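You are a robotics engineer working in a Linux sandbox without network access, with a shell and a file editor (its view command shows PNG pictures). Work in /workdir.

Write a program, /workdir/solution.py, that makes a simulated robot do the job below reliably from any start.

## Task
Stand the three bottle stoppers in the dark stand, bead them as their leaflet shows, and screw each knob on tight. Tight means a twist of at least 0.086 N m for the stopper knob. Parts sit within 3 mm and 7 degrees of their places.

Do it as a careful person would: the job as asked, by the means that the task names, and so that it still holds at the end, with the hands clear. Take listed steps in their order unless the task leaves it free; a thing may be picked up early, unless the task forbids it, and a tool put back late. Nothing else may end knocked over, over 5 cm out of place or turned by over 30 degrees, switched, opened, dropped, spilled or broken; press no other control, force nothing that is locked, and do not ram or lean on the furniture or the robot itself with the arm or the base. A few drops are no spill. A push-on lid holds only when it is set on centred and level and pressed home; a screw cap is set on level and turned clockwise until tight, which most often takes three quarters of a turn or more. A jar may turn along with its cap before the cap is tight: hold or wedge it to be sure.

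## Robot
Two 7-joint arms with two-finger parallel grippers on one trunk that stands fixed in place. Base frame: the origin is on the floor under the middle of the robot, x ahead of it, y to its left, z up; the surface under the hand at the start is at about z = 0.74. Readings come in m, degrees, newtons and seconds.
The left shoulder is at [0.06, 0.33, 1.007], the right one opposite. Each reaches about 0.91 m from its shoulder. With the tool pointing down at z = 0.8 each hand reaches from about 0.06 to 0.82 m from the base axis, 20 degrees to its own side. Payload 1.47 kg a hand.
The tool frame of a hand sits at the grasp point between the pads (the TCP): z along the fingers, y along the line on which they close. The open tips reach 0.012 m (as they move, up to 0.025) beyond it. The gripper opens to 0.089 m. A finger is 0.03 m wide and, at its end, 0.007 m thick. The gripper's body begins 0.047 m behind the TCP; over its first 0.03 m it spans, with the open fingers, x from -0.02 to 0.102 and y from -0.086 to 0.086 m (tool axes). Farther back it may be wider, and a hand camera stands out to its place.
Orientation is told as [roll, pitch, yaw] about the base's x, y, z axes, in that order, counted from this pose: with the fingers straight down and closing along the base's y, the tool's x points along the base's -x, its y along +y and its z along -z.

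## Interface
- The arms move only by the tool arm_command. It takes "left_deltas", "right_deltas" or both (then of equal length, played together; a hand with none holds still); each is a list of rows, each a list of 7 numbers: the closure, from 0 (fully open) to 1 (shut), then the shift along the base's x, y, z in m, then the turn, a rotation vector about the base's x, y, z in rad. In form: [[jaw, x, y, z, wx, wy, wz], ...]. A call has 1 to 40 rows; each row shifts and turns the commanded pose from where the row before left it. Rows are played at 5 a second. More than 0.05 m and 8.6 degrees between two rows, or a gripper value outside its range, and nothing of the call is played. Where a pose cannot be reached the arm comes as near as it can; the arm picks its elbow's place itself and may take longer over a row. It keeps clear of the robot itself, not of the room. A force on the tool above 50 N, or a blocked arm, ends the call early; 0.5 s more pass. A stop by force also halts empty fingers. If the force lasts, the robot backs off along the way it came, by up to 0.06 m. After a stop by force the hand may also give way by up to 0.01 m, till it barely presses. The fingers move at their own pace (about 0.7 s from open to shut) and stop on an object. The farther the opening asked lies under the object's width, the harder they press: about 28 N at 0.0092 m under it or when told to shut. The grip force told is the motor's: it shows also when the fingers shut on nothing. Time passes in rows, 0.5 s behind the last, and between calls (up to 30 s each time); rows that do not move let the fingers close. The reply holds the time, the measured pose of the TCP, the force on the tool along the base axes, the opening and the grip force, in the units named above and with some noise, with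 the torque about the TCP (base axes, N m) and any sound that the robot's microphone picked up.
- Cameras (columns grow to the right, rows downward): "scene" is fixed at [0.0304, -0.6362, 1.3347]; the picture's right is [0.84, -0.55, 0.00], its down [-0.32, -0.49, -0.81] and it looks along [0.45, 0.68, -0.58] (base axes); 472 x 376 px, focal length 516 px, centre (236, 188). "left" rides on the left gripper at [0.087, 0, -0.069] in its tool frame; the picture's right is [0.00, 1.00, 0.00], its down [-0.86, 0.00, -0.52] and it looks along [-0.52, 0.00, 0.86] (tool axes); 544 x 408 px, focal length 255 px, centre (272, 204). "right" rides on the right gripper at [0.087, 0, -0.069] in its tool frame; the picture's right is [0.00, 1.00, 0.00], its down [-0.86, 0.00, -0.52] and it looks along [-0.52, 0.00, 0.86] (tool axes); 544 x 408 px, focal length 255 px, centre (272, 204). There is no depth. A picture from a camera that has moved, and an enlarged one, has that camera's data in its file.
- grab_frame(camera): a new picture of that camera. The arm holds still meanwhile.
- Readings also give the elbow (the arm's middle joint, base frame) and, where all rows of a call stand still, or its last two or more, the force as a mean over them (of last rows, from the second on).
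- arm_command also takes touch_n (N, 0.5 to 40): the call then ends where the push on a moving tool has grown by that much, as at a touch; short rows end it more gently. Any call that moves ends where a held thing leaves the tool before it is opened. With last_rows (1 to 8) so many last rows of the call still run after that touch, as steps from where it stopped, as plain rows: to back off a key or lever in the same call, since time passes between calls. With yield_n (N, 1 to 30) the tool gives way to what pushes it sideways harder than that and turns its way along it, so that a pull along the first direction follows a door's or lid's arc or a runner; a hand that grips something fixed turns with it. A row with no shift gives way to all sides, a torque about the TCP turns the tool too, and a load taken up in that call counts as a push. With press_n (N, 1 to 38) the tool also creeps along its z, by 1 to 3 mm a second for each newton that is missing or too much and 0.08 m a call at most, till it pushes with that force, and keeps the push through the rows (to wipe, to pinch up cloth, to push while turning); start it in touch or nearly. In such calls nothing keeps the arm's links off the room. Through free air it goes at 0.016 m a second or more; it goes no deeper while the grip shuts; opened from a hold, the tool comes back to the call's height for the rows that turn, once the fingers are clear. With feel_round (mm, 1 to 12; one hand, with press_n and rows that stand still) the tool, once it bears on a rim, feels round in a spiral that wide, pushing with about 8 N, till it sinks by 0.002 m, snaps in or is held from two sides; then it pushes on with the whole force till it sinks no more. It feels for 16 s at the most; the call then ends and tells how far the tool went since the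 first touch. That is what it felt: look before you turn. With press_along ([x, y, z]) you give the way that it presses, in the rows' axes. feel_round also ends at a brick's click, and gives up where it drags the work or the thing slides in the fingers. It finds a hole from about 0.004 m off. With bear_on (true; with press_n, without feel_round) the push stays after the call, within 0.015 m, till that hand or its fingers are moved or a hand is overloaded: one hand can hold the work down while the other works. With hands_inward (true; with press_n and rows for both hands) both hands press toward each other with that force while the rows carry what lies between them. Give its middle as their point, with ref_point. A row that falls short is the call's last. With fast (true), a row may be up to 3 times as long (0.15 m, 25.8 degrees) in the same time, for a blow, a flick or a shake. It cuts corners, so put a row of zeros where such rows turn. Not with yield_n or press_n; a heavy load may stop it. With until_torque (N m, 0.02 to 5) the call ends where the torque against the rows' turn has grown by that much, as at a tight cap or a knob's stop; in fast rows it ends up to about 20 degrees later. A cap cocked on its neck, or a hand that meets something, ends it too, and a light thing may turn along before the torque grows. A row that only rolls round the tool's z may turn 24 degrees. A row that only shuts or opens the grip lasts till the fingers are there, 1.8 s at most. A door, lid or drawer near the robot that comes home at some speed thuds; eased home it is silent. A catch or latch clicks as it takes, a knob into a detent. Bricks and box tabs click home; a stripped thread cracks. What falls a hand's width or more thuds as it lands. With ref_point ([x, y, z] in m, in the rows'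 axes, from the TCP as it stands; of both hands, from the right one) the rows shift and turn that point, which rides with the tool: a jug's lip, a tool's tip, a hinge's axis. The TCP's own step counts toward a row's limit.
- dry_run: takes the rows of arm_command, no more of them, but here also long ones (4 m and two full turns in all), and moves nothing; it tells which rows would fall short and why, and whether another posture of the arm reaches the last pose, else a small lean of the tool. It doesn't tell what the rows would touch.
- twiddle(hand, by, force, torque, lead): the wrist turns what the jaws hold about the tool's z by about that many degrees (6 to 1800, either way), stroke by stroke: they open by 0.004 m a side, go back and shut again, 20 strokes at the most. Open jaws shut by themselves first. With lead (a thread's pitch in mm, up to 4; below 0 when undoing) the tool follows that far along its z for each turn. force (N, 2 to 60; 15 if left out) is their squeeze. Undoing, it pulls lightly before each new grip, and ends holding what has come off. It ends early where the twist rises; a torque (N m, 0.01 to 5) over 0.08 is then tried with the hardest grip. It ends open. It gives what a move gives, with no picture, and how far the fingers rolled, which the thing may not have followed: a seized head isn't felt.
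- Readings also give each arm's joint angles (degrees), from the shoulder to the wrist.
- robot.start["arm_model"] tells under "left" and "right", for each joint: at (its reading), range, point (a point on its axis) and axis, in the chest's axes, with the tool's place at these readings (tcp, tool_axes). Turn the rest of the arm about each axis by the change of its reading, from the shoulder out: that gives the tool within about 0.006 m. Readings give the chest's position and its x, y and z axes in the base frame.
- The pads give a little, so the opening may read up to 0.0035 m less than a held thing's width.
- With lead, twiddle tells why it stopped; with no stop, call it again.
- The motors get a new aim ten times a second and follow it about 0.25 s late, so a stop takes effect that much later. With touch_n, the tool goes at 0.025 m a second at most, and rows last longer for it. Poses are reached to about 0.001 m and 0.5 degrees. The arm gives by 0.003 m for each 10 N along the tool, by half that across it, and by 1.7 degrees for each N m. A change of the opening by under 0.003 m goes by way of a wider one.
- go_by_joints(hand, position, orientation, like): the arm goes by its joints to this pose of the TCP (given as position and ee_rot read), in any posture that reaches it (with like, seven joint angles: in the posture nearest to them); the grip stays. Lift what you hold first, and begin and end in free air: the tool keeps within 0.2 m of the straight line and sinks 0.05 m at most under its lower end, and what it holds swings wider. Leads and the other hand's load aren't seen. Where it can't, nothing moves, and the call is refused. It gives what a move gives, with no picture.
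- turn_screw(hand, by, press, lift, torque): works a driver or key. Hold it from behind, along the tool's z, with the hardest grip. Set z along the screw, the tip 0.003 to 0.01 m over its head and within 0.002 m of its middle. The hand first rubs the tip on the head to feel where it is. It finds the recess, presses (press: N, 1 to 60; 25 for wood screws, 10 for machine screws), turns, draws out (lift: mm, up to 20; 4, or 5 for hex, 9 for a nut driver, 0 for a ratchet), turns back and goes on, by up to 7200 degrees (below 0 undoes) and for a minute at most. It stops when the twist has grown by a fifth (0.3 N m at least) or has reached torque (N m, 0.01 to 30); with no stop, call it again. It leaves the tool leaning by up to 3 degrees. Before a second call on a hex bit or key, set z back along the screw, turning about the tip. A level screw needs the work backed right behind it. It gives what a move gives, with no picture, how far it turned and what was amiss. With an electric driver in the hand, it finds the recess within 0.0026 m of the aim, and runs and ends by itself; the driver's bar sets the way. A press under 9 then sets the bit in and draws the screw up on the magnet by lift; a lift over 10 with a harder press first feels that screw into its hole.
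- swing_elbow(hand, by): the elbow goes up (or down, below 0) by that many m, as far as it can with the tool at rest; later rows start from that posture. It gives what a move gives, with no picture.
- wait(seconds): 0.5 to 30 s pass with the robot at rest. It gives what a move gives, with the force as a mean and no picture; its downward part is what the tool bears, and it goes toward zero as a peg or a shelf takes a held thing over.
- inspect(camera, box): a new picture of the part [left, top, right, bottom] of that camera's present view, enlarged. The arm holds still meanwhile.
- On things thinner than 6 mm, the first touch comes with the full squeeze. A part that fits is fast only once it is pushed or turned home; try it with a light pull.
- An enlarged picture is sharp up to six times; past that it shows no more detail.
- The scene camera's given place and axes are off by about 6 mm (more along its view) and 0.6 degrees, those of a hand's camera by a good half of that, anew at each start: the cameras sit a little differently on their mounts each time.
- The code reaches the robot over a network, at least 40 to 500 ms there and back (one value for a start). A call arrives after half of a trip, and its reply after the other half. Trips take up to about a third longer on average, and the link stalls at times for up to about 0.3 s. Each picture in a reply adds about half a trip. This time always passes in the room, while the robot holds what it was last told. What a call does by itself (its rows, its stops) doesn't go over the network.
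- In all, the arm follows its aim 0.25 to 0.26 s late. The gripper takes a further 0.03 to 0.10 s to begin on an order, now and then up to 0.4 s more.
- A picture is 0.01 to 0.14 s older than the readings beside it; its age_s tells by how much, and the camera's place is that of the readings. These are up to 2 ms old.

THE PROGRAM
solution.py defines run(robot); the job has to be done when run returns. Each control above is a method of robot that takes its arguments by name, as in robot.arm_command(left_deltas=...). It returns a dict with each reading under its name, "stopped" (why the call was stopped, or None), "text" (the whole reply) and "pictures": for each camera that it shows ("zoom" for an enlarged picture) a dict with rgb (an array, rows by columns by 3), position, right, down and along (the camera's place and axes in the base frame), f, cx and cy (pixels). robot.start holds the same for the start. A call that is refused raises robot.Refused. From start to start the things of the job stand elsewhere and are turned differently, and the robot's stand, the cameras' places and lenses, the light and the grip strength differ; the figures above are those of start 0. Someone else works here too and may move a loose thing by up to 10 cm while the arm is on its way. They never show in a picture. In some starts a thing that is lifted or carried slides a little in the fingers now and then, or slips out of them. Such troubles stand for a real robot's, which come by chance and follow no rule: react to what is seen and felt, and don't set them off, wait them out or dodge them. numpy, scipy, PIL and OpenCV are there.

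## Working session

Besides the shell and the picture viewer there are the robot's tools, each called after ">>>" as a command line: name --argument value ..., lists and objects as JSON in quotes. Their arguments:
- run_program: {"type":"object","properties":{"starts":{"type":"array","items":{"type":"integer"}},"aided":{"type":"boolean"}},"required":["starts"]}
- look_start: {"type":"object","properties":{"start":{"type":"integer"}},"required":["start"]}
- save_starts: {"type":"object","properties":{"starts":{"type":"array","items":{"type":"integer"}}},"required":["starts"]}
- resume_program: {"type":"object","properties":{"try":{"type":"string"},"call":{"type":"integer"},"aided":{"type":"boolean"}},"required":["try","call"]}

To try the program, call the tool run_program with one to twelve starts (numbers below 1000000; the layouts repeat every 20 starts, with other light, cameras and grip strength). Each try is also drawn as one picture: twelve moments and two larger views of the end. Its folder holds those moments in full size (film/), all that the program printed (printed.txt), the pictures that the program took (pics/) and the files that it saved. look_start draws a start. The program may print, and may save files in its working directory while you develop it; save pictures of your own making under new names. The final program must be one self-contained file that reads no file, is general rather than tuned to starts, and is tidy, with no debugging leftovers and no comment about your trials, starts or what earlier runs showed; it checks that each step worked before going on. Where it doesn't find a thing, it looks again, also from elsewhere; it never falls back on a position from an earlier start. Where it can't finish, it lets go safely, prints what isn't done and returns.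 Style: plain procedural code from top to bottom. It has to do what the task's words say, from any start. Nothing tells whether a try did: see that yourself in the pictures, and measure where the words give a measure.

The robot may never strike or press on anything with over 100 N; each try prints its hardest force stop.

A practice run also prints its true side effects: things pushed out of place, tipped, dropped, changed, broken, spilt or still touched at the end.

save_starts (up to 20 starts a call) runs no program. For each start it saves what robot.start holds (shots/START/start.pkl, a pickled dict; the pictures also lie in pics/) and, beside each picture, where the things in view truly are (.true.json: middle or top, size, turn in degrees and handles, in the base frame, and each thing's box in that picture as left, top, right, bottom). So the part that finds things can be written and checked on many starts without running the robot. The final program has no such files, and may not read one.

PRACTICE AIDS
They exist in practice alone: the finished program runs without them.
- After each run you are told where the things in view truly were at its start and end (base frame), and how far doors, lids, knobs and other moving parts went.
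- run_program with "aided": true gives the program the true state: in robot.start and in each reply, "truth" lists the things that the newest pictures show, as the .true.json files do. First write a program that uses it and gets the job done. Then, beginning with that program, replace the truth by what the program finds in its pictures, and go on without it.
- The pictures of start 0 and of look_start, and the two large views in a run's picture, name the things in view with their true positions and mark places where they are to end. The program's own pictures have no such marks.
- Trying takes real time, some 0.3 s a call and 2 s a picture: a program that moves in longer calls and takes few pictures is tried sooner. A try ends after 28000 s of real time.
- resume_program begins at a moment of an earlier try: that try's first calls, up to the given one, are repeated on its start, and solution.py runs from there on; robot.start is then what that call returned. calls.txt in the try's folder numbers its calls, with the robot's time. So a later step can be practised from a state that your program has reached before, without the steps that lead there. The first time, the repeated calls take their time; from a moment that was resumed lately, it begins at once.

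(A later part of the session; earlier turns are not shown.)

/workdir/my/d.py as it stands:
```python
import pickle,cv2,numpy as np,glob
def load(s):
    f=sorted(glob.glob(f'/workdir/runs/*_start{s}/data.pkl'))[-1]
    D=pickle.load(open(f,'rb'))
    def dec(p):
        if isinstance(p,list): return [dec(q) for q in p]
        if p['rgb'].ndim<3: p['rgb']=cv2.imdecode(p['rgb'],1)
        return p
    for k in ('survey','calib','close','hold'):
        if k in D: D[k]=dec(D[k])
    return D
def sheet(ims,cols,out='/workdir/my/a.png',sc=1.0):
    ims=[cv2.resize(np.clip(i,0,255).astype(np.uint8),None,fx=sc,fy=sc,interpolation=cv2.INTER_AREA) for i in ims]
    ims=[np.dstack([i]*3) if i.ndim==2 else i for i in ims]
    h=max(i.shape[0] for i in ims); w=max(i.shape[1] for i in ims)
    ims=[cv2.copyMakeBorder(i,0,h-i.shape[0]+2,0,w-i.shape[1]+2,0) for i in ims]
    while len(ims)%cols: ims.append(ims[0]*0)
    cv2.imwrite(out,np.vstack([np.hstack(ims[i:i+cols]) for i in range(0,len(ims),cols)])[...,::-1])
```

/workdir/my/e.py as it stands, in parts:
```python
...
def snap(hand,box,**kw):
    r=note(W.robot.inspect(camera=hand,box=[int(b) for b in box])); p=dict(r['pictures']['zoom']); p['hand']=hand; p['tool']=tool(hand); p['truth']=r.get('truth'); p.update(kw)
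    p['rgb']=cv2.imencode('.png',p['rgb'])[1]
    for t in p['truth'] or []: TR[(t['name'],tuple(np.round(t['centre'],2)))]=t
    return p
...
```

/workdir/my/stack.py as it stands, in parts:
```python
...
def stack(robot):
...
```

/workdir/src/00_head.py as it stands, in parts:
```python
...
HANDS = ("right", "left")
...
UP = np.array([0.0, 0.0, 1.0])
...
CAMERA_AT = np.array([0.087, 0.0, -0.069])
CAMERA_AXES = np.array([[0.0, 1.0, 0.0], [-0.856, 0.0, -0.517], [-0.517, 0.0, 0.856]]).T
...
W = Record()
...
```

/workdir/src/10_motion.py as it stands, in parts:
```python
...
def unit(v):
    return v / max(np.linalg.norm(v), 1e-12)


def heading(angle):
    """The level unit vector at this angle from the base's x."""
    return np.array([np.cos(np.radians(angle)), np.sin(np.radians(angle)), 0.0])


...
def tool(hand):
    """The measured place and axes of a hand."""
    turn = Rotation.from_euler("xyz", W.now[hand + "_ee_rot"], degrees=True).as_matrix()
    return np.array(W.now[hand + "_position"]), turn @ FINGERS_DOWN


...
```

View /workdir/my/a.png

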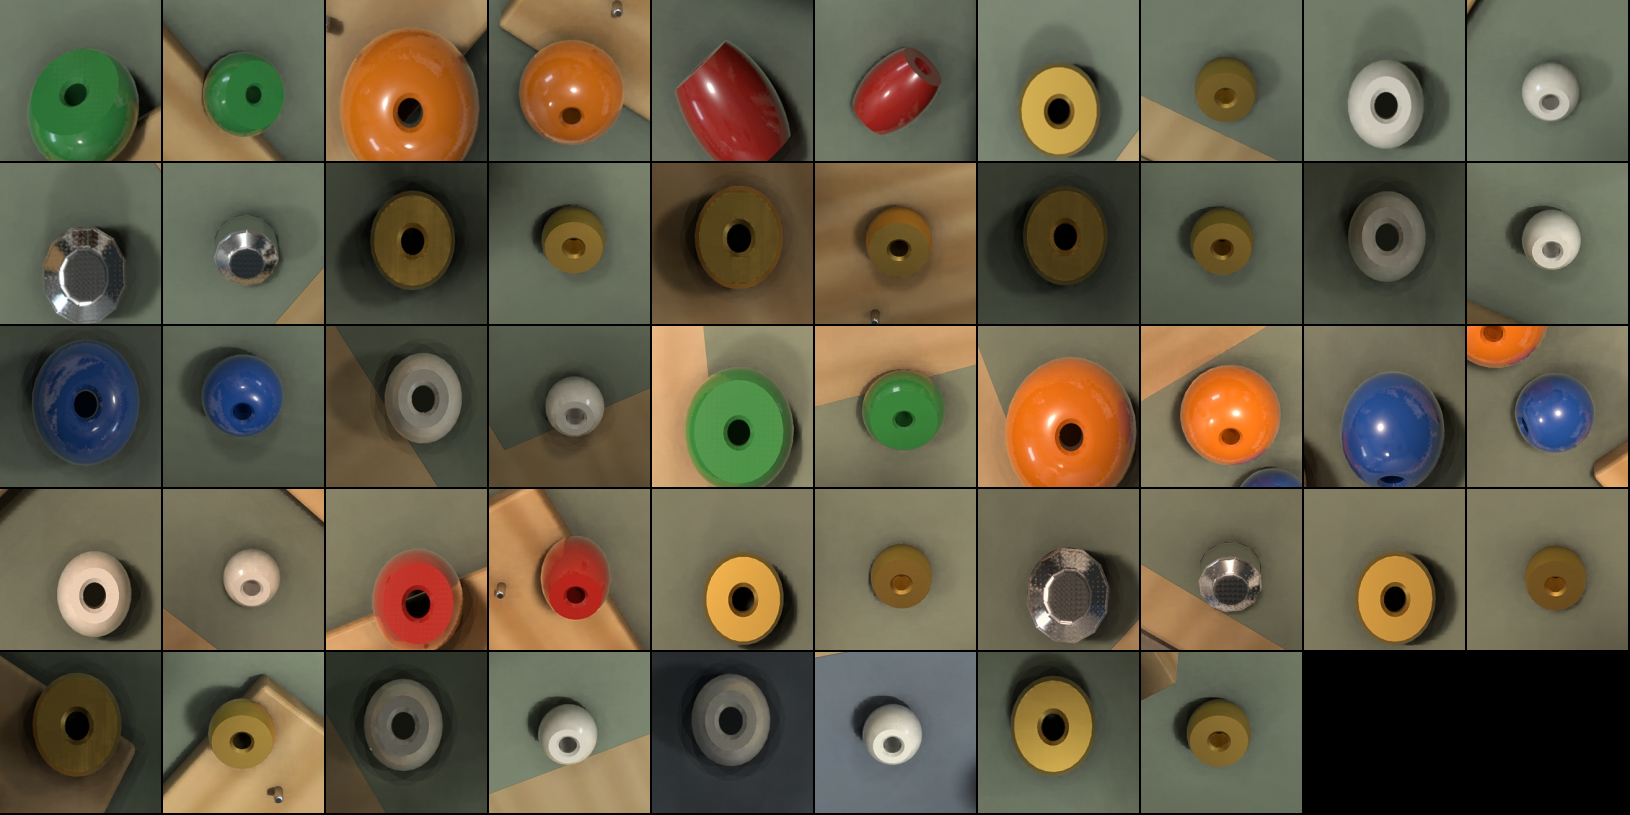

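View /workdir/my/b.png

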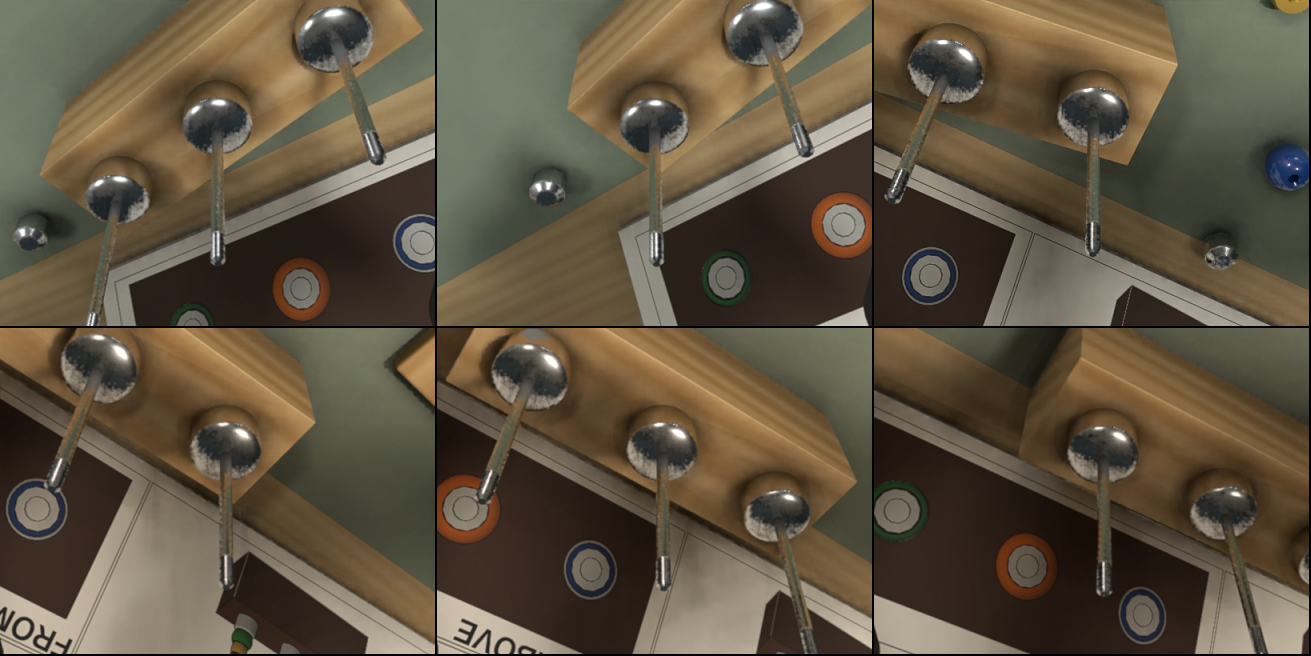

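```bash
cd /workdir/my && cat > c1.py <<'E'
from d import *
np.set_printoptions(precision=2,suppress=True,linewidth=200)
def chroma(rgb):
    l=np.log(rgb.astype(np.float32)+4); return np.stack([l[...,0]-l[...,1],l[...,2]-l[...,1]],-1)
def mode(c,m,r=0.1):
    for k in (2,1.5,1,1,0.6,0.6,0.6):
        s=np.linalg.norm(c-m,axis=1)<r*k; m=np.median(c[s],0)
    return m,s
def proj(c,P):
    d=np.array(P)-c['position']; z=d@c['along']
    return np.array([c['cx']+c['f']*(d@c['right'])/z,c['cy']+c['f']*(d@c['down'])/z])
import collections
A=collections.defaultdict(list)
for s in (43,48,49,57,47,42,20,21,22,23):
    D=load(s)
    for h in ('right','left'):
        ps=[p for p in D['survey'] if p['hand']==h]
        rgb=np.concatenate([p['rgb'][::4,::4].reshape(-1,3) for p in ps]); c=chroma(rgb)
        w,sw=mode(c,np.array([0.27,-0.5])); m,sm=mode(c,w+[-0.36,0.33],0.05)
        print(s,h,'wood',w,np.median(rgb[sw],0),sw.mean().round(2),'mat',m,np.median(rgb[sm],0),sm.mean().round(2),'diff',m-w)
        if s<40: continue
        for p in ps:
            for t in D['truth']:
                P=np.array(t['centre']); 
                if 'stand' in t['name']: P=P+[0,0,0.026]
                u,v=proj(p,P).astype(int)
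                if 10<u<534 and 10<v<398:
                    k=5 if 'stand' not in t['name'] else 18
                    x=p['rgb'][max(0,v-k):v+k+1,max(0,u-k):u+k+1].reshape(-1,3)
                    A[t['name']].append([*(np.median(chroma(x),0)-m),np.log(np.median(x.mean(1))/np.median(rgb[sm].mean(1)))])
for k,v in A.items(): print(k,len(v),*np.percentile(v,[2,15,50,85,98],axis=0).T)
E
python c1.py
```

```text
43 right wood [ 0.16 -0.32] [176. 150. 107.] 0.18 mat [-0.09  0.02] [44.  48.5 49.5] 0.0 diff [-0.25  0.34]
43 left wood [ 0.18 -0.34] [157. 132.  92.] 0.19 mat [-0.06  0.06] [101. 109. 115.] 0.14 diff [-0.24  0.4 ]
48 right wood [ 0.13 -0.32] [153. 136.  97.] 0.2 mat [-0.04  0.  ] [70. 73. 73.] 0.04 diff [-0.17  0.32]
48 left wood [ 0.19 -0.36] [146. 120.  82.] 0.23 mat [-0.06  0.06] [ 99. 105. 112.] 0.09 diff [-0.25  0.42]
49 right wood [ 0.28 -0.4 ] [196. 148.  98.] 0.17 mat [ 0.12 -0.08] [83. 73. 67.] 0.04 diff [-0.16  0.31]
49 left wood [ 0.17 -0.35] [163. 138.  97.] 0.22 mat [-0.07  0.07] [104. 113. 120.] 0.09 diff [-0.24  0.41]
57 right wood [ 0.2  -0.37] [166. 135.  92.] 0.21 mat [ 0.04 -0.04] [67. 64. 61.] 0.04 diff [-0.16  0.32]
57 left wood [ 0.17 -0.35] [151. 127.  88.] 0.19 mat [-0.07  0.05] [103. 111. 117.] 0.14 diff [-0.24  0.4 ]
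47 right wood [ 0.17 -0.33] [173. 146. 103.] 0.21 mat [-0.02  0.  ] [44. 45. 45.] 0.0 diff [-0.19  0.33]
47 left wood [ 0.17 -0.36] [156. 130.  89.] 0.22 mat [-0.07  0.05] [104. 112. 117.] 0.13 diff [-0.24  0.41]
42 right wood [ 0.16 -0.36] [163. 138.  94.] 0.16 mat [-0.11  0.  ] [39. 44. 43.] 0.0 diff [-0.27  0.36]
42 left wood [ 0.22 -0.38] [162. 131.  88.] 0.17 mat [-0.03  0.02] [100. 103. 106.] 0.1 diff [-0.24  0.4 ]
20 right wood [ 0.18 -0.36] [168. 141.  96.] 0.2 mat [-0.03 -0.02] [103. 105. 102.] 0.0 diff [-0.2   0.34]
20 left wood [ 0.19 -0.38] [108.  88.  58.] 0.22 mat [-0.06  0.04] [69. 73. 76.] 0.14 diff [-0.25  0.43]
21 right wood [ 0.12 -0.32] [145.5 128.   92. ] 0.18 mat [-0.08  0.  ] [46. 50. 50.] 0.01 diff [-0.2   0.32]
21 left wood [ 0.13 -0.3 ] [146. 128.  93.] 0.22 mat [-0.12  0.11] [64. 73. 81.] 0.17 diff [-0.25  0.41]
22 right wood [ 0.15 -0.34] [162. 140.  98.] 0.15 mat [-0.02 -0.02] [66. 68. 67.] 0.06 diff [-0.17  0.32]
22 left wood [ 0.17 -0.34] [189. 159. 110.] 0.15 mat [-0.07  0.06] [107. 115. 122.] 0.1 diff [-0.24  0.4 ]
23 right wood [ 0.22 -0.36] [163. 130.  89.] 0.15 mat [ 0.06 -0.04] [73. 68. 65.] 0.05 diff [-0.16  0.32]
23 left wood [ 0.15 -0.32] [155. 132.  94.] 0.19 mat [-0.09  0.08] [65. 72. 78.] 0.14 diff [-0.25  0.4 ]
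orange ball bead 17 [0.56 0.58 0.62 0.69 0.72] [-1.31 -1.21 -1.03 -0.85 -0.82] [-0.87 -0.31  0.41  0.93  1.04]
green ring bead 19 [-0.79 -0.77 -0.61 -0.46 -0.27] [-0.78 -0.72 -0.59 -0.45 -0.26] [-1.26 -0.88  0.42  0.76  0.86]
red barrel bead 24 [0.56 0.88 1.09 1.25 1.37] [-0.35 -0.25 -0.2  -0.12 -0.09] [-1.13 -0.63  0.11  0.32  0.49]
gold disc bead 70 [0.02 0.12 0.27 0.29 0.3 ] [-0.88 -0.84 -0.77 -0.56 -0.17] [-0.69 -0.43  0.11  0.99  1.62]
white ball bead 44 [0.   0.01 0.09 0.11 0.13] [-0.24 -0.19 -0.14 -0.08 -0.06] [-0.79 -0.29  0.5   1.04  1.37]
bottle stopper 40 [-0.07  0.    0.06  0.08  0.09] [-0.14 -0.12 -0.09 -0.02  0.  ] [-1.   -0.83 -0.46  0.45  0.91]
stopper knob 21 [-0.07 -0.03  0.02  0.08  0.09] [-0.13 -0.12 -0.04 -0.02 -0.  ] [-0.91 -0.46  0.07  0.54  0.88]
dark stopper stand 20 [0.24 0.27 0.33 0.37 0.43] [-0.43 -0.32 -0.25 -0.2  -0.16] [-1.41 -1.18 -0.5   0.16  0.47]
blue ball bead 15 [-0.59 -0.56 -0.45 -0.39 -0.37] [0.48 0.56 0.59 0.63 0.64] [-0.84 -0.09  0.23  0.69  0.79]
```

```bash
cd /workdir/my && sed -i 's/np.array(\[0.27,-0.5\])/np.array([0.18,-0.35])/; s/w+\[-0.36,0.33\],0.05/w+[-0.25,0.17],0.04/; s/np.median(chroma(x),0)-m)/np.median(chroma(x),0)-w)/' c1.py && python c1.py | cut -c1-150 | awk 'NR%3==0 || NR>20'
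```

```text
48 right wood [ 0.13 -0.32] [153. 136.  97.] 0.2 mat [-0.12 -0.15] [106. 119. 102.] 0.23 diff [-0.24  0.17]
49 left wood [ 0.17 -0.35] [163. 138.  97.] 0.22 mat [-0.08 -0.17] [100. 108.  91.] 0.26 diff [-0.24  0.17]
47 right wood [ 0.17 -0.33] [173. 146. 103.] 0.21 mat [-0.08 -0.16] [115. 125. 106.] 0.3 diff [-0.24  0.17]
42 left wood [ 0.22 -0.38] [162. 131.  88.] 0.17 mat [-0.03 -0.21] [102. 105.  84.] 0.25 diff [-0.24  0.16]
21 right wood [ 0.12 -0.32] [145.5 128.   92. ] 0.18 mat [-0.13 -0.14] [ 94. 108.  93.] 0.28 diff [-0.25  0.18]
22 left wood [ 0.17 -0.34] [190. 159. 111.] 0.15 mat [-0.07 -0.18] [122. 130. 108.] 0.29 diff [-0.24  0.16]
orange ball bead 17 [0.38 0.39 0.45 0.47 0.68] [-1.05 -0.95 -0.67 -0.5  -0.49] [nan nan nan nan nan]
green ring bead 19 [-1.05 -1.03 -0.82 -0.64 -0.25] [-0.4  -0.36 -0.26 -0.1  -0.05] [nan nan nan nan nan]
red barrel bead 24 [0.31 0.66 0.89 1.05 1.15] [0.01 0.09 0.15 0.21 0.26] [nan nan nan nan nan]
gold disc bead 70 [-0.2  -0.1   0.03  0.05  0.24] [-0.5  -0.44 -0.4  -0.19  0.21] [nan nan nan nan nan]
white ball bead 44 [-0.23 -0.15 -0.15 -0.13  0.08] [0.06 0.2  0.25 0.27 0.28] [nan nan nan nan nan]
bottle stopper 40 [-0.25 -0.2  -0.17 -0.16  0.13] [0.06 0.28 0.3  0.31 0.33] [nan nan nan nan nan]
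stopper knob 21 [-0.23 -0.22 -0.17  0.05  0.08] [0.09 0.13 0.29 0.31 0.32] [nan nan nan nan nan]
dark stopper stand 20 [0.05 0.07 0.1  0.18 0.29] [-0.05  0.    0.12  0.16  0.16] [nan nan nan nan nan]
blue ball bead 15 [-0.76 -0.73 -0.66 -0.57 -0.42] [0.75 0.87 0.92 0.95 0.96] [nan nan nan nan nan]
numpy/_core/fromnumeric.py:3860: RuntimeWarning: Mean of empty slice.
  return _methods._mean(a, axis=axis, dtype=dtype,
numpy/_core/_methods.py:136: RuntimeWarning: invalid value encountered in divide
  ret = um.true_divide(
numpy/_core/_methods.py:144: RuntimeWarning: invalid value encountered in scalar divide
  ret = ret.dtype.type(ret / rcount)
```

```bash
cd /workdir && cat > src/20_pictures.py <<'E'


# ---------------------------------------------------------------- pictures

def snap(hand, box):
    """An enlarged picture of a box of the hand camera's view."""
    shot = W.robot.inspect(camera=hand, box=[int(round(edge)) for edge in box])["pictures"]["zoom"]
    return Record(hand=hand, rgb=np.asarray(shot["rgb"], np.float32), at=np.array(shot["position"]),
                  axes=np.array([shot["right"], shot["down"], shot["along"]]).T, f=shot["f"],
                  middle=np.array([shot["cx"], shot["cy"]]) - 0.5, edges=None)


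def snap_at(hand, place, radius):
    """A picture that takes in everything within this radius of a place."""
    tcp, frame = tool(hand)
    local = (place - tcp - frame @ CAMERA_AT) @ frame @ CAMERA_AXES
    view = W.view[hand]
    half = view.size / 2 * np.clip(2 * view.f * radius * np.linalg.norm(local) / local[2] ** 2 / view.size[1], 1 / 6, 1)
    middle = np.clip(view.size / 2 + view.f * local[:2] / local[2], half, view.size - half)
    return snap(hand, [*(middle - half), *(middle + half)])


def eye(picture):
    """The camera's place and axes, with the measured error of its mount taken out."""
    mount = W.mount[picture.hand]
    return picture.at + picture.axes @ mount[:3], picture.axes @ Rotation.from_rotvec(mount[3:]).as_matrix()


def project(picture, points):
    at, frame = eye(picture)
    local = (points - at) @ frame
    return picture.middle + picture.f * local[..., :2] / local[..., 2:]


def sample(image, pixels, outside=0.0):
    """Image values at a rows x columns x 2 array of pixels."""
    return cv2.remap(image, pixels.astype(np.float32), None, cv2.INTER_LINEAR, borderValue=[outside] * 4)


def tones(picture):
    """For each pixel: red over green, blue over green and brightness, as logarithms, without colour cast."""
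    red, green, blue = np.log(picture.rgb + 4).transpose(2, 0, 1)
    cast = W.cast[picture.hand]
    return np.dstack([red - green - cast[0], blue - green - cast[1], np.log(picture.rgb.mean(2) + 4)]).astype(np.float32)


def measure_cast(hand, pictures):
    """Find a camera's colour cast as the shift that best explains both the wood and the mat."""
    W.cast[hand] = np.zeros(2)
    colours = np.concatenate([tones(picture)[::3, ::3, :2].reshape(-1, 2) for picture in pictures])
    bins = np.arange(-1, 1, 0.005)
    counts = ndimage.gaussian_filter(np.histogram2d(*colours.T, bins=[bins, bins])[0], 3)
    wood, mat = (ndimage.shift(counts, -np.array(COLOUR[name]) / 0.005, order=1) for name in ("wood", "mat"))
    W.cast[hand] = bins[list(np.unravel_index(np.argmax(wood * mat), counts.shape))]


def likeness(tone, name):
    """How well each pixel has the named colour, from 0 to 1."""
    colour = np.array(COLOUR[name])
    off = tone[..., :2] - colour
    along = off @ unit(colour)
    across = np.linalg.norm(off, axis=-1) ** 2 - along ** 2
    strength = np.linalg.norm(colour)
    return np.exp(-0.5 * (along / (0.04 + 0.22 * strength)) ** 2 - 0.5 * across / (0.04 + 0.1 * strength) ** 2)


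def edges(picture):
    """A coarse and a fine field of the picture's edges: the direction of each, doubled, as a vector."""
    if picture.edges is None:
        image = cv2.GaussianBlur(np.log(picture.rgb + 12), (0, 0), 1.2)
        down, right = np.gradient(image, axis=(0, 1))
        power = (right ** 2 + down ** 2).sum(2)
        field = np.dstack([(right ** 2 - down ** 2).sum(2), 2 * (right * down).sum(2)])
        field /= (ndimage.maximum_filter(power, 5) + 6 * np.median(power) + 1e-4)[..., None]
        picture.edges = [cv2.GaussianBlur(field, (0, 0), blur) for blur in (4.0, 1.0)]
    return picture.edges


def outline(shape, centre, axis, at):
    """Points on the visible edges of a turned shape, and a near point on the same edge for each."""
    radius, height = shape.profile.T
    above = (at - centre) @ axis
    front = at - centre - above * axis + 1e-7
    away, front = np.linalg.norm(front), unit(front)
    widens, rises = np.diff(radius), np.diff(height) + 1e-9
    reach = np.arccos(np.clip((radius[:-1] + widens / rises * (above - height[:-1])) / away, -1, 1))

    # Edges are straight pieces in (radius, height, angle from the front).
    chain = np.c_[np.repeat(shape.profile, 2, axis=0)[1:-1], np.repeat(reach, 2)]
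    pieces = list(zip(chain, chain[1:]))
    pieces += [([*shape.profile[k], 0], [*shape.profile[k], min(reach[k - 1:k + 1])]) for k in shape.creases]
    pieces += [([r, z, 0], [r, z, np.pi]) for r, z in shape.mouths if (above - z) * np.sign(z) > 0]
    first, last = np.array(pieces).transpose(1, 0, 2)
    length = np.linalg.norm((last - first) * np.c_[np.ones((len(first), 2)), first[:, 0]], axis=1)
    length[(first[:, 2] == last[:, 2]) & (np.sin(first[:, 2]) < 1e-6)] = 0
    marks = (np.arange(48) + 0.5) / 48 * length.sum()
    index = np.searchsorted(np.cumsum(length), marks)
    step = (last - first)[index] / length[index, None]
    spots = last[index] - step * (np.cumsum(length)[index] - marks)[:, None]

    r, z, angle = np.concatenate([[spots, spots + 1e-4 * step], [spots * [1, 1, -1], (spots + 1e-4 * step) * [1, 1, -1]]], 1).T
    local = np.stack([r * np.cos(angle), r * np.sin(angle), z], -1)
    ray = local[:, :1] + unit([away, 0, above]) * np.arange(0.001, 0.03, 0.001)[:, None]
    hidden = np.hypot(ray[..., 0], ray[..., 1]) < np.interp(ray[..., 2], height, radius, 0, 0) - 0.0005
    hidden &= np.abs(ray[..., 2] - height[[0, -1]].mean()) < np.ptp(height) / 2 - 0.0003
    points = centre + local[~hidden.any(1)] @ np.array([front, np.cross(axis, front), axis])
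    return points[:, 0], points[:, 1]


def scores(shape, pictures, centre, axis, shifts, turns, fine):
    """How well the pictures' edges agree with the shape after each of these small shifts and turns."""
    total = 0
    for picture in pictures:
        points, near = outline(shape, centre, axis, eye(picture)[0])
        along = project(picture, near) - project(picture, points)
        angle = 2 * np.arctan2(along[:, 1], along[:, 0])
        weight = np.linalg.norm(along, axis=1)
        field = sample(edges(picture)[fine],
                       project(picture, points + shifts[:, None] + np.cross(turns[:, None], points - centre)))
        total = total - (field[..., 0] * np.cos(angle) + field[..., 1] * np.sin(angle)) @ (weight / weight.sum())
    return total / len(pictures)


def fit(shape, pictures, centre, ways, slack, tilt=0.0, frame=np.eye(3)):
    """Where a shape is in the pictures, with a score from 0 to 1.

    It is sought within slack of the centre along the frame's axes, with its own axis along one of
    the ways; tilt tells how far it may turn from that about the frame's axes.
    """
    slack, tilt = np.ones(3) * slack, np.radians(np.ones(3) * tilt)
    counts = np.ceil(slack / 0.001).astype(int)
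    grid = np.array(list(itertools.product(*[np.arange(-n, n + 1) / max(n, 1) for n in counts]))) * slack @ frame.T
    found = []
    for way in ways:
        score = scores(shape, pictures, centre, way, grid, np.zeros((1, 3)), 0)
        found.append(Record(centre=centre + grid[score.argmax()], axis=np.array(way), score=score.max()))
    found = sorted(found, key=lambda pose: -pose.score)[:5]
    random = np.random.default_rng(0)
    for pose in found:
        for count, scale in enumerate(0.78 ** np.arange(14)):
            steps = scale * random.standard_normal((150, 6)) * np.r_[np.minimum(slack, 0.001), tilt]
            shifts, turns = steps[:, :3] @ frame.T, steps[:, 3:] @ frame.T
            score = scores(shape, pictures, pose.centre, pose.axis, shifts, turns, int(count > 2))
            best = np.argsort(score)[-6:]
            pose.centre = pose.centre + shifts[best].mean(0)
            pose.axis = Rotation.from_rotvec(turns[best].mean(0)).apply(pose.axis)
            pose.score = score[best].mean()
    return max(found, key=lambda pose: pose.score)
E
cat > src/05_things.py <<'E'


# ---------------------------------------------------------------- the things of the job

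TABLE = 0.74
STAND = Record(length=0.176, width=0.064, top=TABLE + 0.052, spacing=0.056)
HOLDER = Record(length=0.164, width=0.046, top=TABLE + 0.052, spacing=0.052)

# Red over green and blue over green, as logarithms.
COLOUR = {"wood": (0.15, -0.25), "mat": (-0.09, -0.08), "stand": (0.26, -0.14), "white": (0.0, 0.01),
          "knob": (-0.01, 0.04), "gold": (0.18, -0.62), "orange": (0.6, -1.0), "red": (1.05, -0.1),
          "green": (-0.68, -0.5), "blue": (-0.5, 0.67)}


def turned(profile, creases=(), mouths=()):
    """A turned shape from (radius, height) pairs in mm, bottom first.

    Creases are the numbers of the pairs that show as a line; mouths are circles in its end faces.
    """
    profile = np.array(profile) / 1000
    return Record(profile=profile, creases=creases, mouths=np.reshape(mouths, (-1, 2)) / 1000,
                  radius=profile[:, 0].max(), height=np.ptp(profile[:, 1]))


def bead(height, radii, bore=3.3):
    """A bead from its radii at even steps from an end face to its middle."""
    radii = [*radii, *radii[-2::-1]]
    side = list(zip(radii, height / 2 * np.sin(np.linspace(-1, 1, len(radii)) * np.pi / 2.6) / np.sin(np.pi / 2.6)))
    return turned([(0, -height / 2), *side, (0, height / 2)], (1, len(side)), [(bore, -height / 2), (bore, height / 2)])


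HOLE = turned([(0, 0), (10.5, 0), (0, 0.01)])
E
cat > my/w.py <<'E'
import glob,sys,time
exec(''.join(open(f).read() for f in sorted(glob.glob('/workdir/src/*.py'))))
from d import load,sheet
np.set_printoptions(precision=2,suppress=True,linewidth=200)
def P(p):
    if isinstance(p,list): return [P(q) for q in p]
    return Record(hand=p['hand'],rgb=p['rgb'].astype(np.float32),at=np.array(p['position']),axes=np.array([p['right'],p['down'],p['along']]).T,f=p['f'],middle=np.array([p['cx'],p['cy']])-0.5,edges=None,thing=p.get('thing'),tool=p['tool'])
def get(s):
    D=load(s); W.mount={h:np.zeros(6) for h in HANDS}; W.cast={}
    R=Record(truth=D['truth'],**{k:P(D[k]) for k in ('survey','calib','close','hold') if k in D})
    for h in HANDS: measure_cast(h,[p for p in R.survey if p.hand==h])
    return R
def draw(pic,shape,pose,crop=None,im=None,col=(255,0,255)):
    im=pic.rgb.copy() if im is None else im
    for u,v in project(pic,outline(shape,pose.centre,pose.axis,eye(pic)[0])[0]): cv2.circle(im,(int(round(u)),int(round(v))),1,col,-1)
    if crop:
        u,v=project(pic,pose.centre); im=cv2.getRectSubPix(im,(crop,crop),(float(u),float(v)))
    return im
E
cat > my/c2.py <<'E'
from w import *
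for s in (43,48,49,57,47,42,20,21,23):
    D=get(s); st=[t for t in D.truth if 'stand' in t['name']][0]; c=np.array([*st['centre'][:2],STAND.top]); d=heading(st['yaw'])
    obs=[]; t0=time.time()
    for p in D.calib:
        for k in (-1,0,1):
            g=c+k*0.056*d; u,v=project(p,g)
            if not(30<u<514 and 30<v<378): continue
            f=fit(HOLE,[p],g,[UP],[0.012,0.012,0]); obs.append((p,k,project(p,f.centre),f.score))
    def res(x,prior=1):
        W.mount={'right':x[:6],'left':x[6:12]}
        r=[(project(p,np.array([x[12],x[13],STAND.top+x[15]*0])+k*0.056*heading(x[14]))-uv)/p.f*200 for p,k,uv,sc in obs]
        return np.r_[np.ravel(r),prior*0.15*x[:12]/np.tile([0.003]*3+[0.006]*3,2)]
    sol=least_squares(res,np.r_[np.zeros(12),c[:2],st['yaw'],0],x_scale=[1e-3]*14+[1,1e-3]); r=res(sol.x)[:-12]
    print(s,len(obs),'minscore %.2f med %.2f'%(min(o[3] for o in obs),np.median([o[3] for o in obs])),'rms mm %.2f max %.2f'%(r.std(),np.abs(r).max()),sol.x[:12]*1000,(sol.x[12:14]-c[:2])*1000,round(sol.x[14]-st['yaw'],1),'t %.1f'%(time.time()-t0),W.cast['right'],W.cast['left'])
    np.save(f'mount{s}.npy',sol.x)
E
cd my && python c2.py
```

```text
43 22 minscore 0.27 med 0.33 rms mm 0.93 max 2.49 [ -8.01  -9.16  -2.82 -27.48  36.91  14.11  -3.63  -3.63   2.9  -18.5   14.88   9.74] [-0.42  1.07] -1.0 t 1.2 [ 0.01 -0.07] [ 0.03 -0.1 ]
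48 22 minscore 0.28 med 0.36 rms mm 0.73 max 1.81 [  4.79  -1.32  -1.67  -4.1  -14.89   1.84   3.5  -10.13   6.39 -50.87  -8.93 -11.45] [-0.85 -0.17] -0.4 t 1.2 [-0.03 -0.07] [ 0.04 -0.1 ]
49 22 minscore 0.26 med 0.35 rms mm 0.95 max 2.06 [  4.44 -11.41  -5.27 -41.77 -25.44 -10.39   5.8  -12.68   5.16 -54.27 -22.38  -7.85] [-0.03 -0.93] 0.3 t 1.4 [ 0.13 -0.15] [ 0.01 -0.09]
57 22 minscore 0.26 med 0.37 rms mm 1.05 max 2.51 [  0.57  -5.28  -4.32 -32.48   5.39  12.27  -2.42  -9.86   7.15 -56.29  -8.53   6.43] [-0.6 -0.6] -0.2 t 1.3 [ 0.05 -0.11] [ 0.02 -0.1 ]
47 24 minscore 0.33 med 0.41 rms mm 1.20 max 2.48 [  0.71  -0.63   3.11  -7.19 -10.84   0.77   0.46  -4.24   0.3  -11.3    2.13  -4.44] [ 0.42 -1.29] 0.1 t 1.5 [ 0.02 -0.08] [ 0.02 -0.11]
42 22 minscore 0.38 med 0.48 rms mm 0.66 max 1.59 [ -1.21  -9.63   8.96 -35.1    4.08   2.75   0.09 -12.88   6.03 -50.3   -9.87 -10.43] [-0.16  1.07] -0.3 t 1.2 [ 0.01 -0.11] [ 0.07 -0.14]
20 36 minscore 0.34 med 0.38 rms mm 0.65 max 2.14 [  2.88  -5.13   6.63 -22.72   6.34  -5.83  -0.66  -3.6    4.98 -17.59   1.47  -7.92] [-0.64  0.07] 0.3 t 2.0 [ 0.03 -0.11] [ 0.03 -0.12]
21 36 minscore 0.27 med 0.36 rms mm 0.70 max 1.81 [  0.8   -1.43   0.35  -8.87  -3.98  -5.45   2.13  -6.75   4.33 -18.64  -6.97  -2.78] [ 1.57 -0.64] -0.1 t 1.9 [-0.03 -0.06] [-0.03 -0.04]
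23 36 minscore 0.29 med 0.36 rms mm 0.66 max 1.82 [ -1.59  -5.56   0.32 -14.7   11.42  -8.54   1.43  -3.93   6.22 -17.31   2.75  -5.18] [-0.83 -0.66] 0.6 t 2.1 [ 0.07 -0.12] [ 0.   -0.08]
```

```bash
cd /workdir/my && cat > c3.py <<'E'
from w import *
ims=[]
for s in (47,42):
    D=get(s); st=[t for t in D.truth if 'stand' in t['name']][0]; c=np.array([*st['centre'][:2],STAND.top]); d=heading(st['yaw'])
    for p in D.calib:
        f=fit(HOLE,[p],c,[UP],[0.012,0.012,0]); ims.append(draw(p,HOLE,f,120)*2)
sheet(ims,8,sc=1.6)
E
python c3.py
```

```text
(no output)
```

View /workdir/my/a.png

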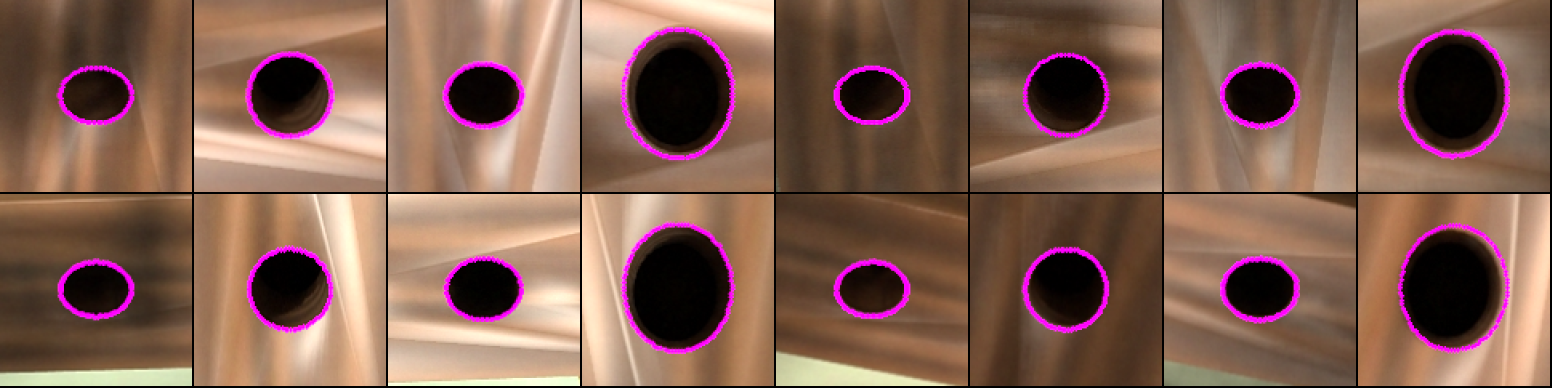

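```bash
cd /workdir/my && cat > c2.py <<'E'
from w import *
R=float(sys.argv[1]); HOLE=turned([(0,0),(R,0),(0,0.01)])
for s in (43,48,49,57,47,42,20,21,23):
    D=get(s); st=[t for t in D.truth if 'stand' in t['name']][0]; c=np.array([*st['centre'][:2],STAND.top]); d=heading(st['yaw'])
    obs=[]; t0=time.time(); rr=[]
    for p in D.calib:
        for k in (-1,0,1):
            g=c+k*0.056*d; u,v=project(p,g)
            if not(30<u<514 and 30<v<378): continue
            f=fit(HOLE,[p],g,[UP],[0.012,0.012,0])
            ray=unit(f.centre-p.at); a=unit(np.cross(ray,[1,0.1,0])); 
            f=fit(HOLE,[p],f.centre,[UP],[0.002,0.002,0.01],frame=np.array([a,np.cross(ray,a),ray*4]).T); obs.append((p,k,project(p,f.centre),f.score)); rr.append(R*(p.at[2]-STAND.top)/(p.at[2]-f.centre[2]))
    def res(x,prior=1):
        W.mount={'right':x[:6],'left':x[6:12]}
        r=[(project(p,np.array([x[12],x[13],STAND.top])+k*(0.056+x[15]*FREE)*heading(x[14]))-uv)/p.f*200 for p,k,uv,sc in obs]
        return np.r_[np.ravel(r),prior*0.15*x[:12]/np.tile([0.003]*3+[0.006]*3,2)]
    FREE=int(sys.argv[2])
    sol=least_squares(res,np.r_[np.zeros(12),c[:2],st['yaw'],0],x_scale=[1e-3]*14+[1,1e-3]); r=res(sol.x)[:-12]
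    print(s,len(obs),'r %.2f minscore %.2f med %.2f'%(np.median(rr),min(o[3] for o in obs),np.median([o[3] for o in obs])),'rms mm %.2f max %.2f'%(r.std(),np.abs(r).max()),(sol.x[:12]*1000).round(1),(sol.x[12:14]-c[:2])*1000,round(sol.x[14]-st['yaw'],1),'sp %.2f'%(sol.x[15]*1000))
    np.save(f'mount{s}.npy',sol.x)
E
python c2.py 10 1
```

```text
43 22 r 9.50 minscore 0.42 med 0.63 rms mm 0.46 max 0.93 [ -2.3  -3.7  -6.5  -7.2   9.6   0.5   2.9   5.9  -1.3  19.8 -15.6 -12.3] [-0.21  0.99] -0.3 sp 1.65
48 22 r 9.62 minscore 0.51 med 0.65 rms mm 0.58 max 2.25 [ 2.6 -0.6 -3.  -3.1 -5.5  5.4  0.6 -0.2  2.4 -9.   4.2 -5.5] [-0.86 -0.38] -0.6 sp 1.42
49 22 r 9.51 minscore 0.44 med 0.60 rms mm 0.53 max 1.71 [ 0.4 -1.3 -8.6 -1.6 -8.   0.3 -0.1  3.7 -0.7 15.7  5.5  4.8] [-0.23 -1.07] 0.2 sp 1.96
57 22 r 9.58 minscore 0.44 med 0.58 rms mm 0.58 max 1.85 [ 1.6  4.3 -7.6  5.2  0.3  7.6 -2.5  8.2  0.6 22.5 -8.1  5.3] [-0.76 -0.85] 0.0 sp 2.07
47 24 r 9.87 minscore 0.37 med 0.61 rms mm 0.61 max 1.99 [  0.7   4.2   0.4  12.1 -10.9   1.4   5.4   3.6  -2.6  18.6 -19.8 -10.2] [ 0.2  -1.34] -0.1 sp 2.04
42 22 r 9.79 minscore 0.49 med 0.62 rms mm 0.69 max 2.26 [ 0.9 -2.8  6.  -4.5 -5.4  2.  -0.8 -1.4  0.8 -0.4 -4.8 -4.7] [-0.24  0.93] -0.2 sp 1.13
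20 36 r 9.69 minscore 0.49 med 0.63 rms mm 0.51 max 2.18 [ 3.1 -1.  -0.3 -6.2  5.8 -2.3 -0.4  0.6 -2.   0.3  0.7 -5.3] [-1.12  0.12] 0.1 sp 1.94
21 36 r 9.59 minscore 0.40 med 0.61 rms mm 0.56 max 2.64 [ 0.2  1.  -4.5  0.7 -2.8 -2.9  2.8 -3.  -1.  -2.7 -9.3 -1.7] [ 1.18 -0.63] -0.3 sp 1.56
23 36 r 9.62 minscore 0.46 med 0.63 rms mm 0.60 max 2.07 [ -1.1  -1.4  -6.8   2.3   7.2 -12.1   4.1   2.2  -0.5   7.1  -8.4  -4.6] [-1.22 -0.93] 0.5 sp 2.08
```

```bash
cd /workdir/my && sed -i 's/0\.056/0.058/g' c2.py ../src/05_things.py && python c2.py 9.5 1; python c2.py 9.5 0
```

```text
43 22 r 9.50 minscore 0.42 med 0.63 rms mm 0.46 max 0.95 [ -2.4  -3.8  -6.5  -7.3   9.8   0.5   2.9   5.9  -1.3  20.  -15.8 -12.4] [-0.2   0.98] -0.3 sp -0.35
48 22 r 9.62 minscore 0.51 med 0.65 rms mm 0.58 max 2.24 [ 2.8 -0.4 -3.  -2.5 -5.9  5.5  0.7 -0.2  2.4 -9.   4.1 -5.5] [-0.86 -0.38] -0.6 sp -0.57
49 22 r 9.51 minscore 0.44 med 0.60 rms mm 0.51 max 1.71 [-2.3  0.1 -9.4  4.6  3.  -1.3 -0.7  4.8 -1.  20.1  8.3  5.6] [-0.32 -0.99] 0.3 sp 0.06
57 22 r 9.55 minscore 0.40 med 0.58 rms mm 0.66 max 2.00 [ 2.5  9.1 -7.9 24.3 -3.4  5.5 -2.5  8.9  0.4 25.3 -8.   4.7] [-0.83 -0.73] 0.1 sp 0.17
47 24 r 9.87 minscore 0.37 med 0.61 rms mm 0.62 max 1.99 [  0.8   4.2   0.5  11.8 -11.3   1.3   5.6   3.7  -2.6  18.9 -20.6 -10.2] [ 0.2  -1.33] -0.1 sp 0.02
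42 22 r 9.79 minscore 0.49 med 0.62 rms mm 0.69 max 2.26 [ 0.9 -2.8  6.  -4.4 -5.5  2.  -0.8 -1.4  0.8 -0.6 -4.7 -4.8] [-0.24  0.93] -0.2 sp -0.87
20 36 r 9.69 minscore 0.51 med 0.63 rms mm 0.51 max 2.22 [ 3.1 -1.  -0.3 -6.1  5.8 -2.3 -0.4  0.6 -2.   0.3  0.8 -5.3] [-1.12  0.12] 0.1 sp -0.06
21 36 r 9.59 minscore 0.40 med 0.61 rms mm 0.56 max 2.66 [ 0.2  1.  -4.5  0.8 -2.7 -2.9  2.7 -3.  -1.  -2.8 -9.2 -1.8] [ 1.18 -0.64] -0.3 sp -0.43
23 36 r 9.62 minscore 0.46 med 0.63 rms mm 0.60 max 2.06 [ -1.   -1.3  -6.8   2.4   7.2 -12.2   4.1   2.2  -0.5   7.1  -8.3  -4.6] [-1.22 -0.93] 0.5 sp 0.08
43 22 r 9.50 minscore 0.42 med 0.63 rms mm 0.48 max 0.92 [ -1.4  -3.3  -6.9  -5.4   5.7  -1.3   4.    6.4  -1.7  21.7 -20.5 -14.5] [-0.21  0.98] -0.2 sp 0.00
48 22 r 9.62 minscore 0.51 med 0.65 rms mm 0.63 max 2.60 [ 2.6  2.7 -4.1 10.4 -5.3  6.5 -0.3  2.6  1.4  2.9  8.4 -3.4] [-0.92 -0.38] -0.7 sp 0.00
49 22 r 9.51 minscore 0.44 med 0.60 rms mm 0.51 max 1.73 [-2.2 -0.2 -9.3  3.2  2.6 -1.6 -0.5  4.5 -0.9 18.9  7.4  5.2] [-0.31 -0.99] 0.3 sp 0.00
57 22 r 9.55 minscore 0.40 med 0.58 rms mm 0.67 max 2.06 [ 2.2  8.2 -7.6 21.  -2.5  5.9 -2.4  8.1  0.6 22.1 -8.2  4.8] [-0.81 -0.73] 0.1 sp 0.00
47 24 r 9.87 minscore 0.37 med 0.61 rms mm 0.62 max 2.00 [  0.8   4.2   0.5  11.7 -11.3   1.3   5.6   3.7  -2.6  18.8 -20.6 -10.2] [ 0.2  -1.33] -0.1 sp 0.00
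42 22 r 9.79 minscore 0.49 med 0.62 rms mm 0.78 max 2.85 [ 0.9  1.4  4.6 13.4 -5.5  2.9 -2.6  3.  -0.6 17.9  3.2 -1.3] [-0.36  0.91] -0.3 sp 0.00
20 36 r 9.69 minscore 0.51 med 0.63 rms mm 0.51 max 2.23 [ 3.1 -0.9 -0.5 -5.8  5.8 -2.3 -0.4  0.7 -2.2  0.7  0.8 -5.3] [-1.13  0.12] 0.1 sp 0.00
21 36 r 9.59 minscore 0.40 med 0.61 rms mm 0.57 max 2.73 [ 0.1  1.8 -5.9  3.8 -2.3 -2.8  2.9 -2.4 -2.5  0.1 -9.6 -1.9] [ 1.11 -0.63] -0.3 sp 0.00
23 36 r 9.62 minscore 0.46 med 0.63 rms mm 0.60 max 2.06 [ -1.   -1.4  -6.5   1.9   7.2 -12.2   4.1   2.1  -0.2   6.7  -8.3  -4.5] [-1.21 -0.93] 0.5 sp 0.00
```

```bash
cd /workdir/my && cat > c4.py <<'E'
from w import *
import pickle,os
HOLE=turned([(0,0),(9.5,0),(0,0.01)])
for s in (43,48,47,20,23):
    D=get(s); st=[t for t in D.truth if 'stand' in t['name']][0]; c=np.array([*st['centre'][:2],STAND.top]); d=heading(st['yaw'])
    obs=[]; rr=[]
    for i,p in enumerate(D.calib):
        for k in (-1,0,1):
            g=c+k*0.058*d; u,v=project(p,g)
            if not(30<u<514 and 30<v<378): continue
            f=fit(HOLE,[p],g,[UP],[0.012,0.012,0])
            ray=unit(f.centre-p.at); a=unit(np.cross(ray,[1,0.1,0])); 
            f=fit(HOLE,[p],f.centre,[UP],[0.002,0.002,0.003],frame=np.array([a,np.cross(ray,a),ray*4]).T); obs.append((p,k,project(p,f.centre),f.score,i))
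    for mode in ((0,0),(1,0),(0,1),(1,1)):
      def res(x):
        W.mount={'right':x[:6],'left':x[6:12]}; r=[]
        for p,k,uv,sc,i in obs:
            j=int(p.hand=='left'); n=(project(p,np.array([x[12],x[13],STAND.top])+k*0.058*heading(x[14]))-p.middle)/p.f
            n=n*(1+mode[0]*x[15+j]+mode[1]*x[17+j]*(n@n)); r.append((n-(uv-p.middle)/p.f)*200)
        return np.r_[np.ravel(r),0.15*x[:12]/np.tile([0.003]*3+[0.006]*3,2),x[15:]*0.1]
      sol=least_squares(res,np.r_[np.zeros(12),c[:2],st['yaw'],0,0,0,0],x_scale=[1e-3]*14+[1]+[1e-2]*4); r=res(sol.x)[:-16]
      print(s,mode,'rms mm %.2f max %.2f'%(r.std(),np.abs(r).max()),(sol.x[:12]*1000).round(1),(sol.x[12:14]-c[:2])*1000,round(sol.x[14]-st['yaw'],1),sol.x[15:]*100)
    if s in(43,20):
        for i in range(len(D.calib)): print('   ',i,*[x for x,o in zip(r.reshape(-1,2),obs) if o[4]==i])
E
python c4.py; cat ../runs/017_start43/pics/0[23]?_zoom.json | head -c 700
```

```text
43 (0, 0) rms mm 0.46 max 0.85 [ -1.5  -3.4  -6.9  -5.9   6.1  -1.1   3.8   5.8  -1.6  19.4 -19.5 -13.7] [-0.19  1.01] -0.2 [0. 0. 0. 0.]
43 (1, 0) rms mm 0.41 max 0.77 [ -3.2  -1.1   4.8   5.9  14.4   2.    3.4   6.2  -0.5  21.4 -17.9 -12.8] [-0.15  1.11] -0.3 [-6.13 -0.66  0.    0.  ]
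43 (0, 1) rms mm 0.43 max 0.84 [ -2.3  -3.   -9.8  -3.5   9.2   0.8   3.6   5.8  -1.5  19.5 -18.7 -13.3] [-0.17  1.11] -0.3 [-0.    0.    8.47 -0.49]
43 (1, 1) rms mm 0.41 max 0.79 [ -3.1  -1.2   3.    5.2  13.9   2.    3.2   6.4   3.6  22.7 -17.1 -12.9] [-0.15  1.13] -0.3 [-5.48 -2.26  1.39 -2.62]
    0 [0.27 0.34] [0.34 0.18] [0.51 0.02]
    1 [ 0.27 -0.45] [ 0.29 -0.52] [-0.11 -0.79]
    2 [-0.36  0.14] [-0.49  0.27] [-0.6  0.3]
    3 [0.51 0.58] [-0.49 -0.08]
    4 [-0.7  -0.13] [-0.55 -0.04] [-0.3 -0.1]
    5 [ 0.24 -0.51] [0.36 0.43] [-0.55 -0.53]
    6 [0.69 0.19] [0.57 0.14] [ 0.55 -0.04]
    7 [-0.09 -0.11] [-0.16  0.65]
48 (0, 0) rms mm 0.60 max 2.42 [ 2.7  2.5 -4.   9.5 -5.7  6.4 -0.2  2.7  1.4  2.9  8.  -3.7] [-0.93 -0.36] -0.7 [0. 0. 0. 0.]
48 (1, 0) rms mm 0.53 max 2.02 [ 2.6  4.9  8.  22.7 -5.5  6.1 -0.   2.5  1.9  2.4  7.1 -4.2] [-0.91 -0.25] -0.6 [-6.34 -0.27  0.    0.  ]
48 (0, 1) rms mm 0.53 max 1.96 [ 2.7  6.5 -8.2 27.6 -5.7  6.4 -0.2  2.   2.  -0.2  7.8 -3.9] [-0.94 -0.26] -0.7 [-0.    0.   10.92 -1.46]
48 (1, 1) rms mm 0.51 max 1.92 [ 2.8  6.   0.9 26.9 -6.   5.7  0.4  1.5 10.3 -1.9  5.1 -5.1] [-0.89 -0.25] -0.6 [-3.76 -3.5   5.17 -4.95]
47 (0, 0) rms mm 0.63 max 2.05 [  0.4   4.2   0.3  11.7  -9.1   0.5   6.4   0.3  -1.6   4.9 -25.  -17.2] [ 0.35 -1.42] 0.1 [0. 0. 0. 0.]
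47 (1, 0) rms mm 0.59 max 1.78 [  0.6   1.7  -9.   -0.7  -9.6   0.1   6.6  -0.9  -5.7  -1.  -25.5 -17.5] [ 0.34 -1.49] 0.1 [5.38 2.39 0.   0.  ]
47 (0, 1) rms mm 0.62 max 2.07 [  0.4   3.9   0.7  10.6  -9.    0.4   6.5  -0.5  -0.2   1.2 -25.7 -17.5] [ 0.35 -1.39] 0.1 [-0.   -0.   -0.54 -2.29]
47 (1, 1) rms mm 0.56 max 1.38 [  0.6   1.7 -17.5  -1.1  -9.4   0.2   6.6  -1.   -4.2  -1.1 -25.8 -17.5] [ 0.35 -1.47] 0.1 [ 8.65  1.85  5.24 -0.92]
20 (0, 0) rms mm 0.49 max 2.22 [ 3.1 -1.  -0.4 -5.9  5.8 -2.1 -0.4  0.7 -2.2  0.7  0.9 -5.2] [-1.12  0.13] 0.1 [0. 0. 0. 0.]
20 (1, 0) rms mm 0.49 max 2.22 [ 3.1 -1.4 -3.4 -7.9  5.5 -2.1 -0.4  0.9 -0.7  1.6  0.9 -5.1] [-1.12  0.13] 0.1 [ 1.4  -0.68  0.    0.  ]
20 (0, 1) rms mm 0.49 max 2.17 [ 3.1 -1.1 -1.4 -6.5  5.7 -2.4 -0.4  0.5 -3.3 -0.1  0.9 -5.4] [-1.12  0.14] 0.2 [-0.    0.    5.26  5.64]
20 (1, 1) rms mm 0.49 max 2.16 [ 3.2 -1.6 -4.8 -8.8  5.3 -2.4 -0.4  0.8 -1.7  0.9  0.9 -5.3] [-1.12  0.13] 0.1 [ 1.53 -0.72  5.85  5.57]
    0 [0.2  0.06] [0.34 0.31] [0.32 0.56]
    1 [ 0.19 -0.14] [0.44 0.16] [0.34 0.13]
    2 [-0.46 -0.14] [-0.32 -0.39] [-0.31 -0.28]
    3 [ 0.42 -1.41] [-0.34 -0.52] [-0.18 -0.76]
    4 [-0.43  0.56] [-0.55  0.36] [-0.92  0.04]
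    5 [0.37 0.4 ] [0.45 0.38] [0.38 0.8 ]
    6 [-0.46  0.43] [-0.22  0.37] [0.09 0.33]
    7 [-0.36  0.44] [-0.28  0.53] [-0.22  0.3 ]
    8 [-0.31 -0.14] [-0.26 -0.31] [-0.31 -0.13]
    9 [-0.16 -0.45] [-0.1  -0.44] [ 0.01 -2.16]
    10 [0.74 0.03] [0.63 0.05] [0.52 0.15]
    11 [0.29 0.59] [0.21 0.25] [0.18 0.27]
23 (0, 0) rms mm 0.59 max 1.97 [ -1.   -1.5  -6.5   1.8   7.2 -12.1   4.1   1.9  -0.1   5.7  -8.4  -4.6] [-1.2  -0.93] 0.5 [0. 0. 0. 0.]
23 (1, 0) rms mm 0.58 max 1.88 [ -1.2  -2.  -10.4  -0.9   7.7 -11.8   4.2   2.5   4.9   9.1  -9.   -5.2] [-1.2  -0.94] 0.5 [ 1.84 -2.42  0.    0.  ]
23 (0, 1) rms mm 0.58 max 1.85 [ -0.8  -1.7  -5.4   0.8   6.1 -12.3   3.7   2.5  -1.9   8.5  -6.4  -3.9] [-1.2  -0.93] 0.5 [-0.    0.   -4.22  6.54]
23 (1, 1) rms mm 0.57 max 1.83 [ -0.9  -1.9  -7.5  -0.3   6.6 -12.1   3.8   2.6  -0.3   9.1  -6.8  -4.2] [-1.2  -0.94] 0.5 [ 0.89 -0.67 -3.38  5.61]
{"position": [0.559, 0.101, 1.1418], "right": [0.0041, -1.0, -0.0034], "down": [-0.9701, -0.0047, 0.243], "along": [-0.243, 0.0024, -0.9701], "f": 415.2, "cx": 272.0, "cy": 332.3, "age_s": 0.093}{"position": [0.3088, 0.1013, 1.1404], "right": [0.0038, -1.0, -0.0026], "down": [-0.9702, -0.0042, 0.2419], "along": [-0.2419, 0.0016, -0.9702], "f": 415.2, "cx": 272.0, "cy": 332.3, "age_s": 0.114}{"position": [0.2572, 0.0066, 0.9765], "right": [0.0358, 0.9994, 0.0007], "down": [0.8536, -0.031, 0.5202], "along": [0.5199, -0.0179, -0.8541], "f": 509.8, "cx": 276.0, "cy": 124.0, "age_s": 0.112}{"position": [0.415, 0.0368, 0.9974], "right": [0.9993, -0.0366, -0.0021], "down": [-0.0346, -0.9599, 0.2782
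```

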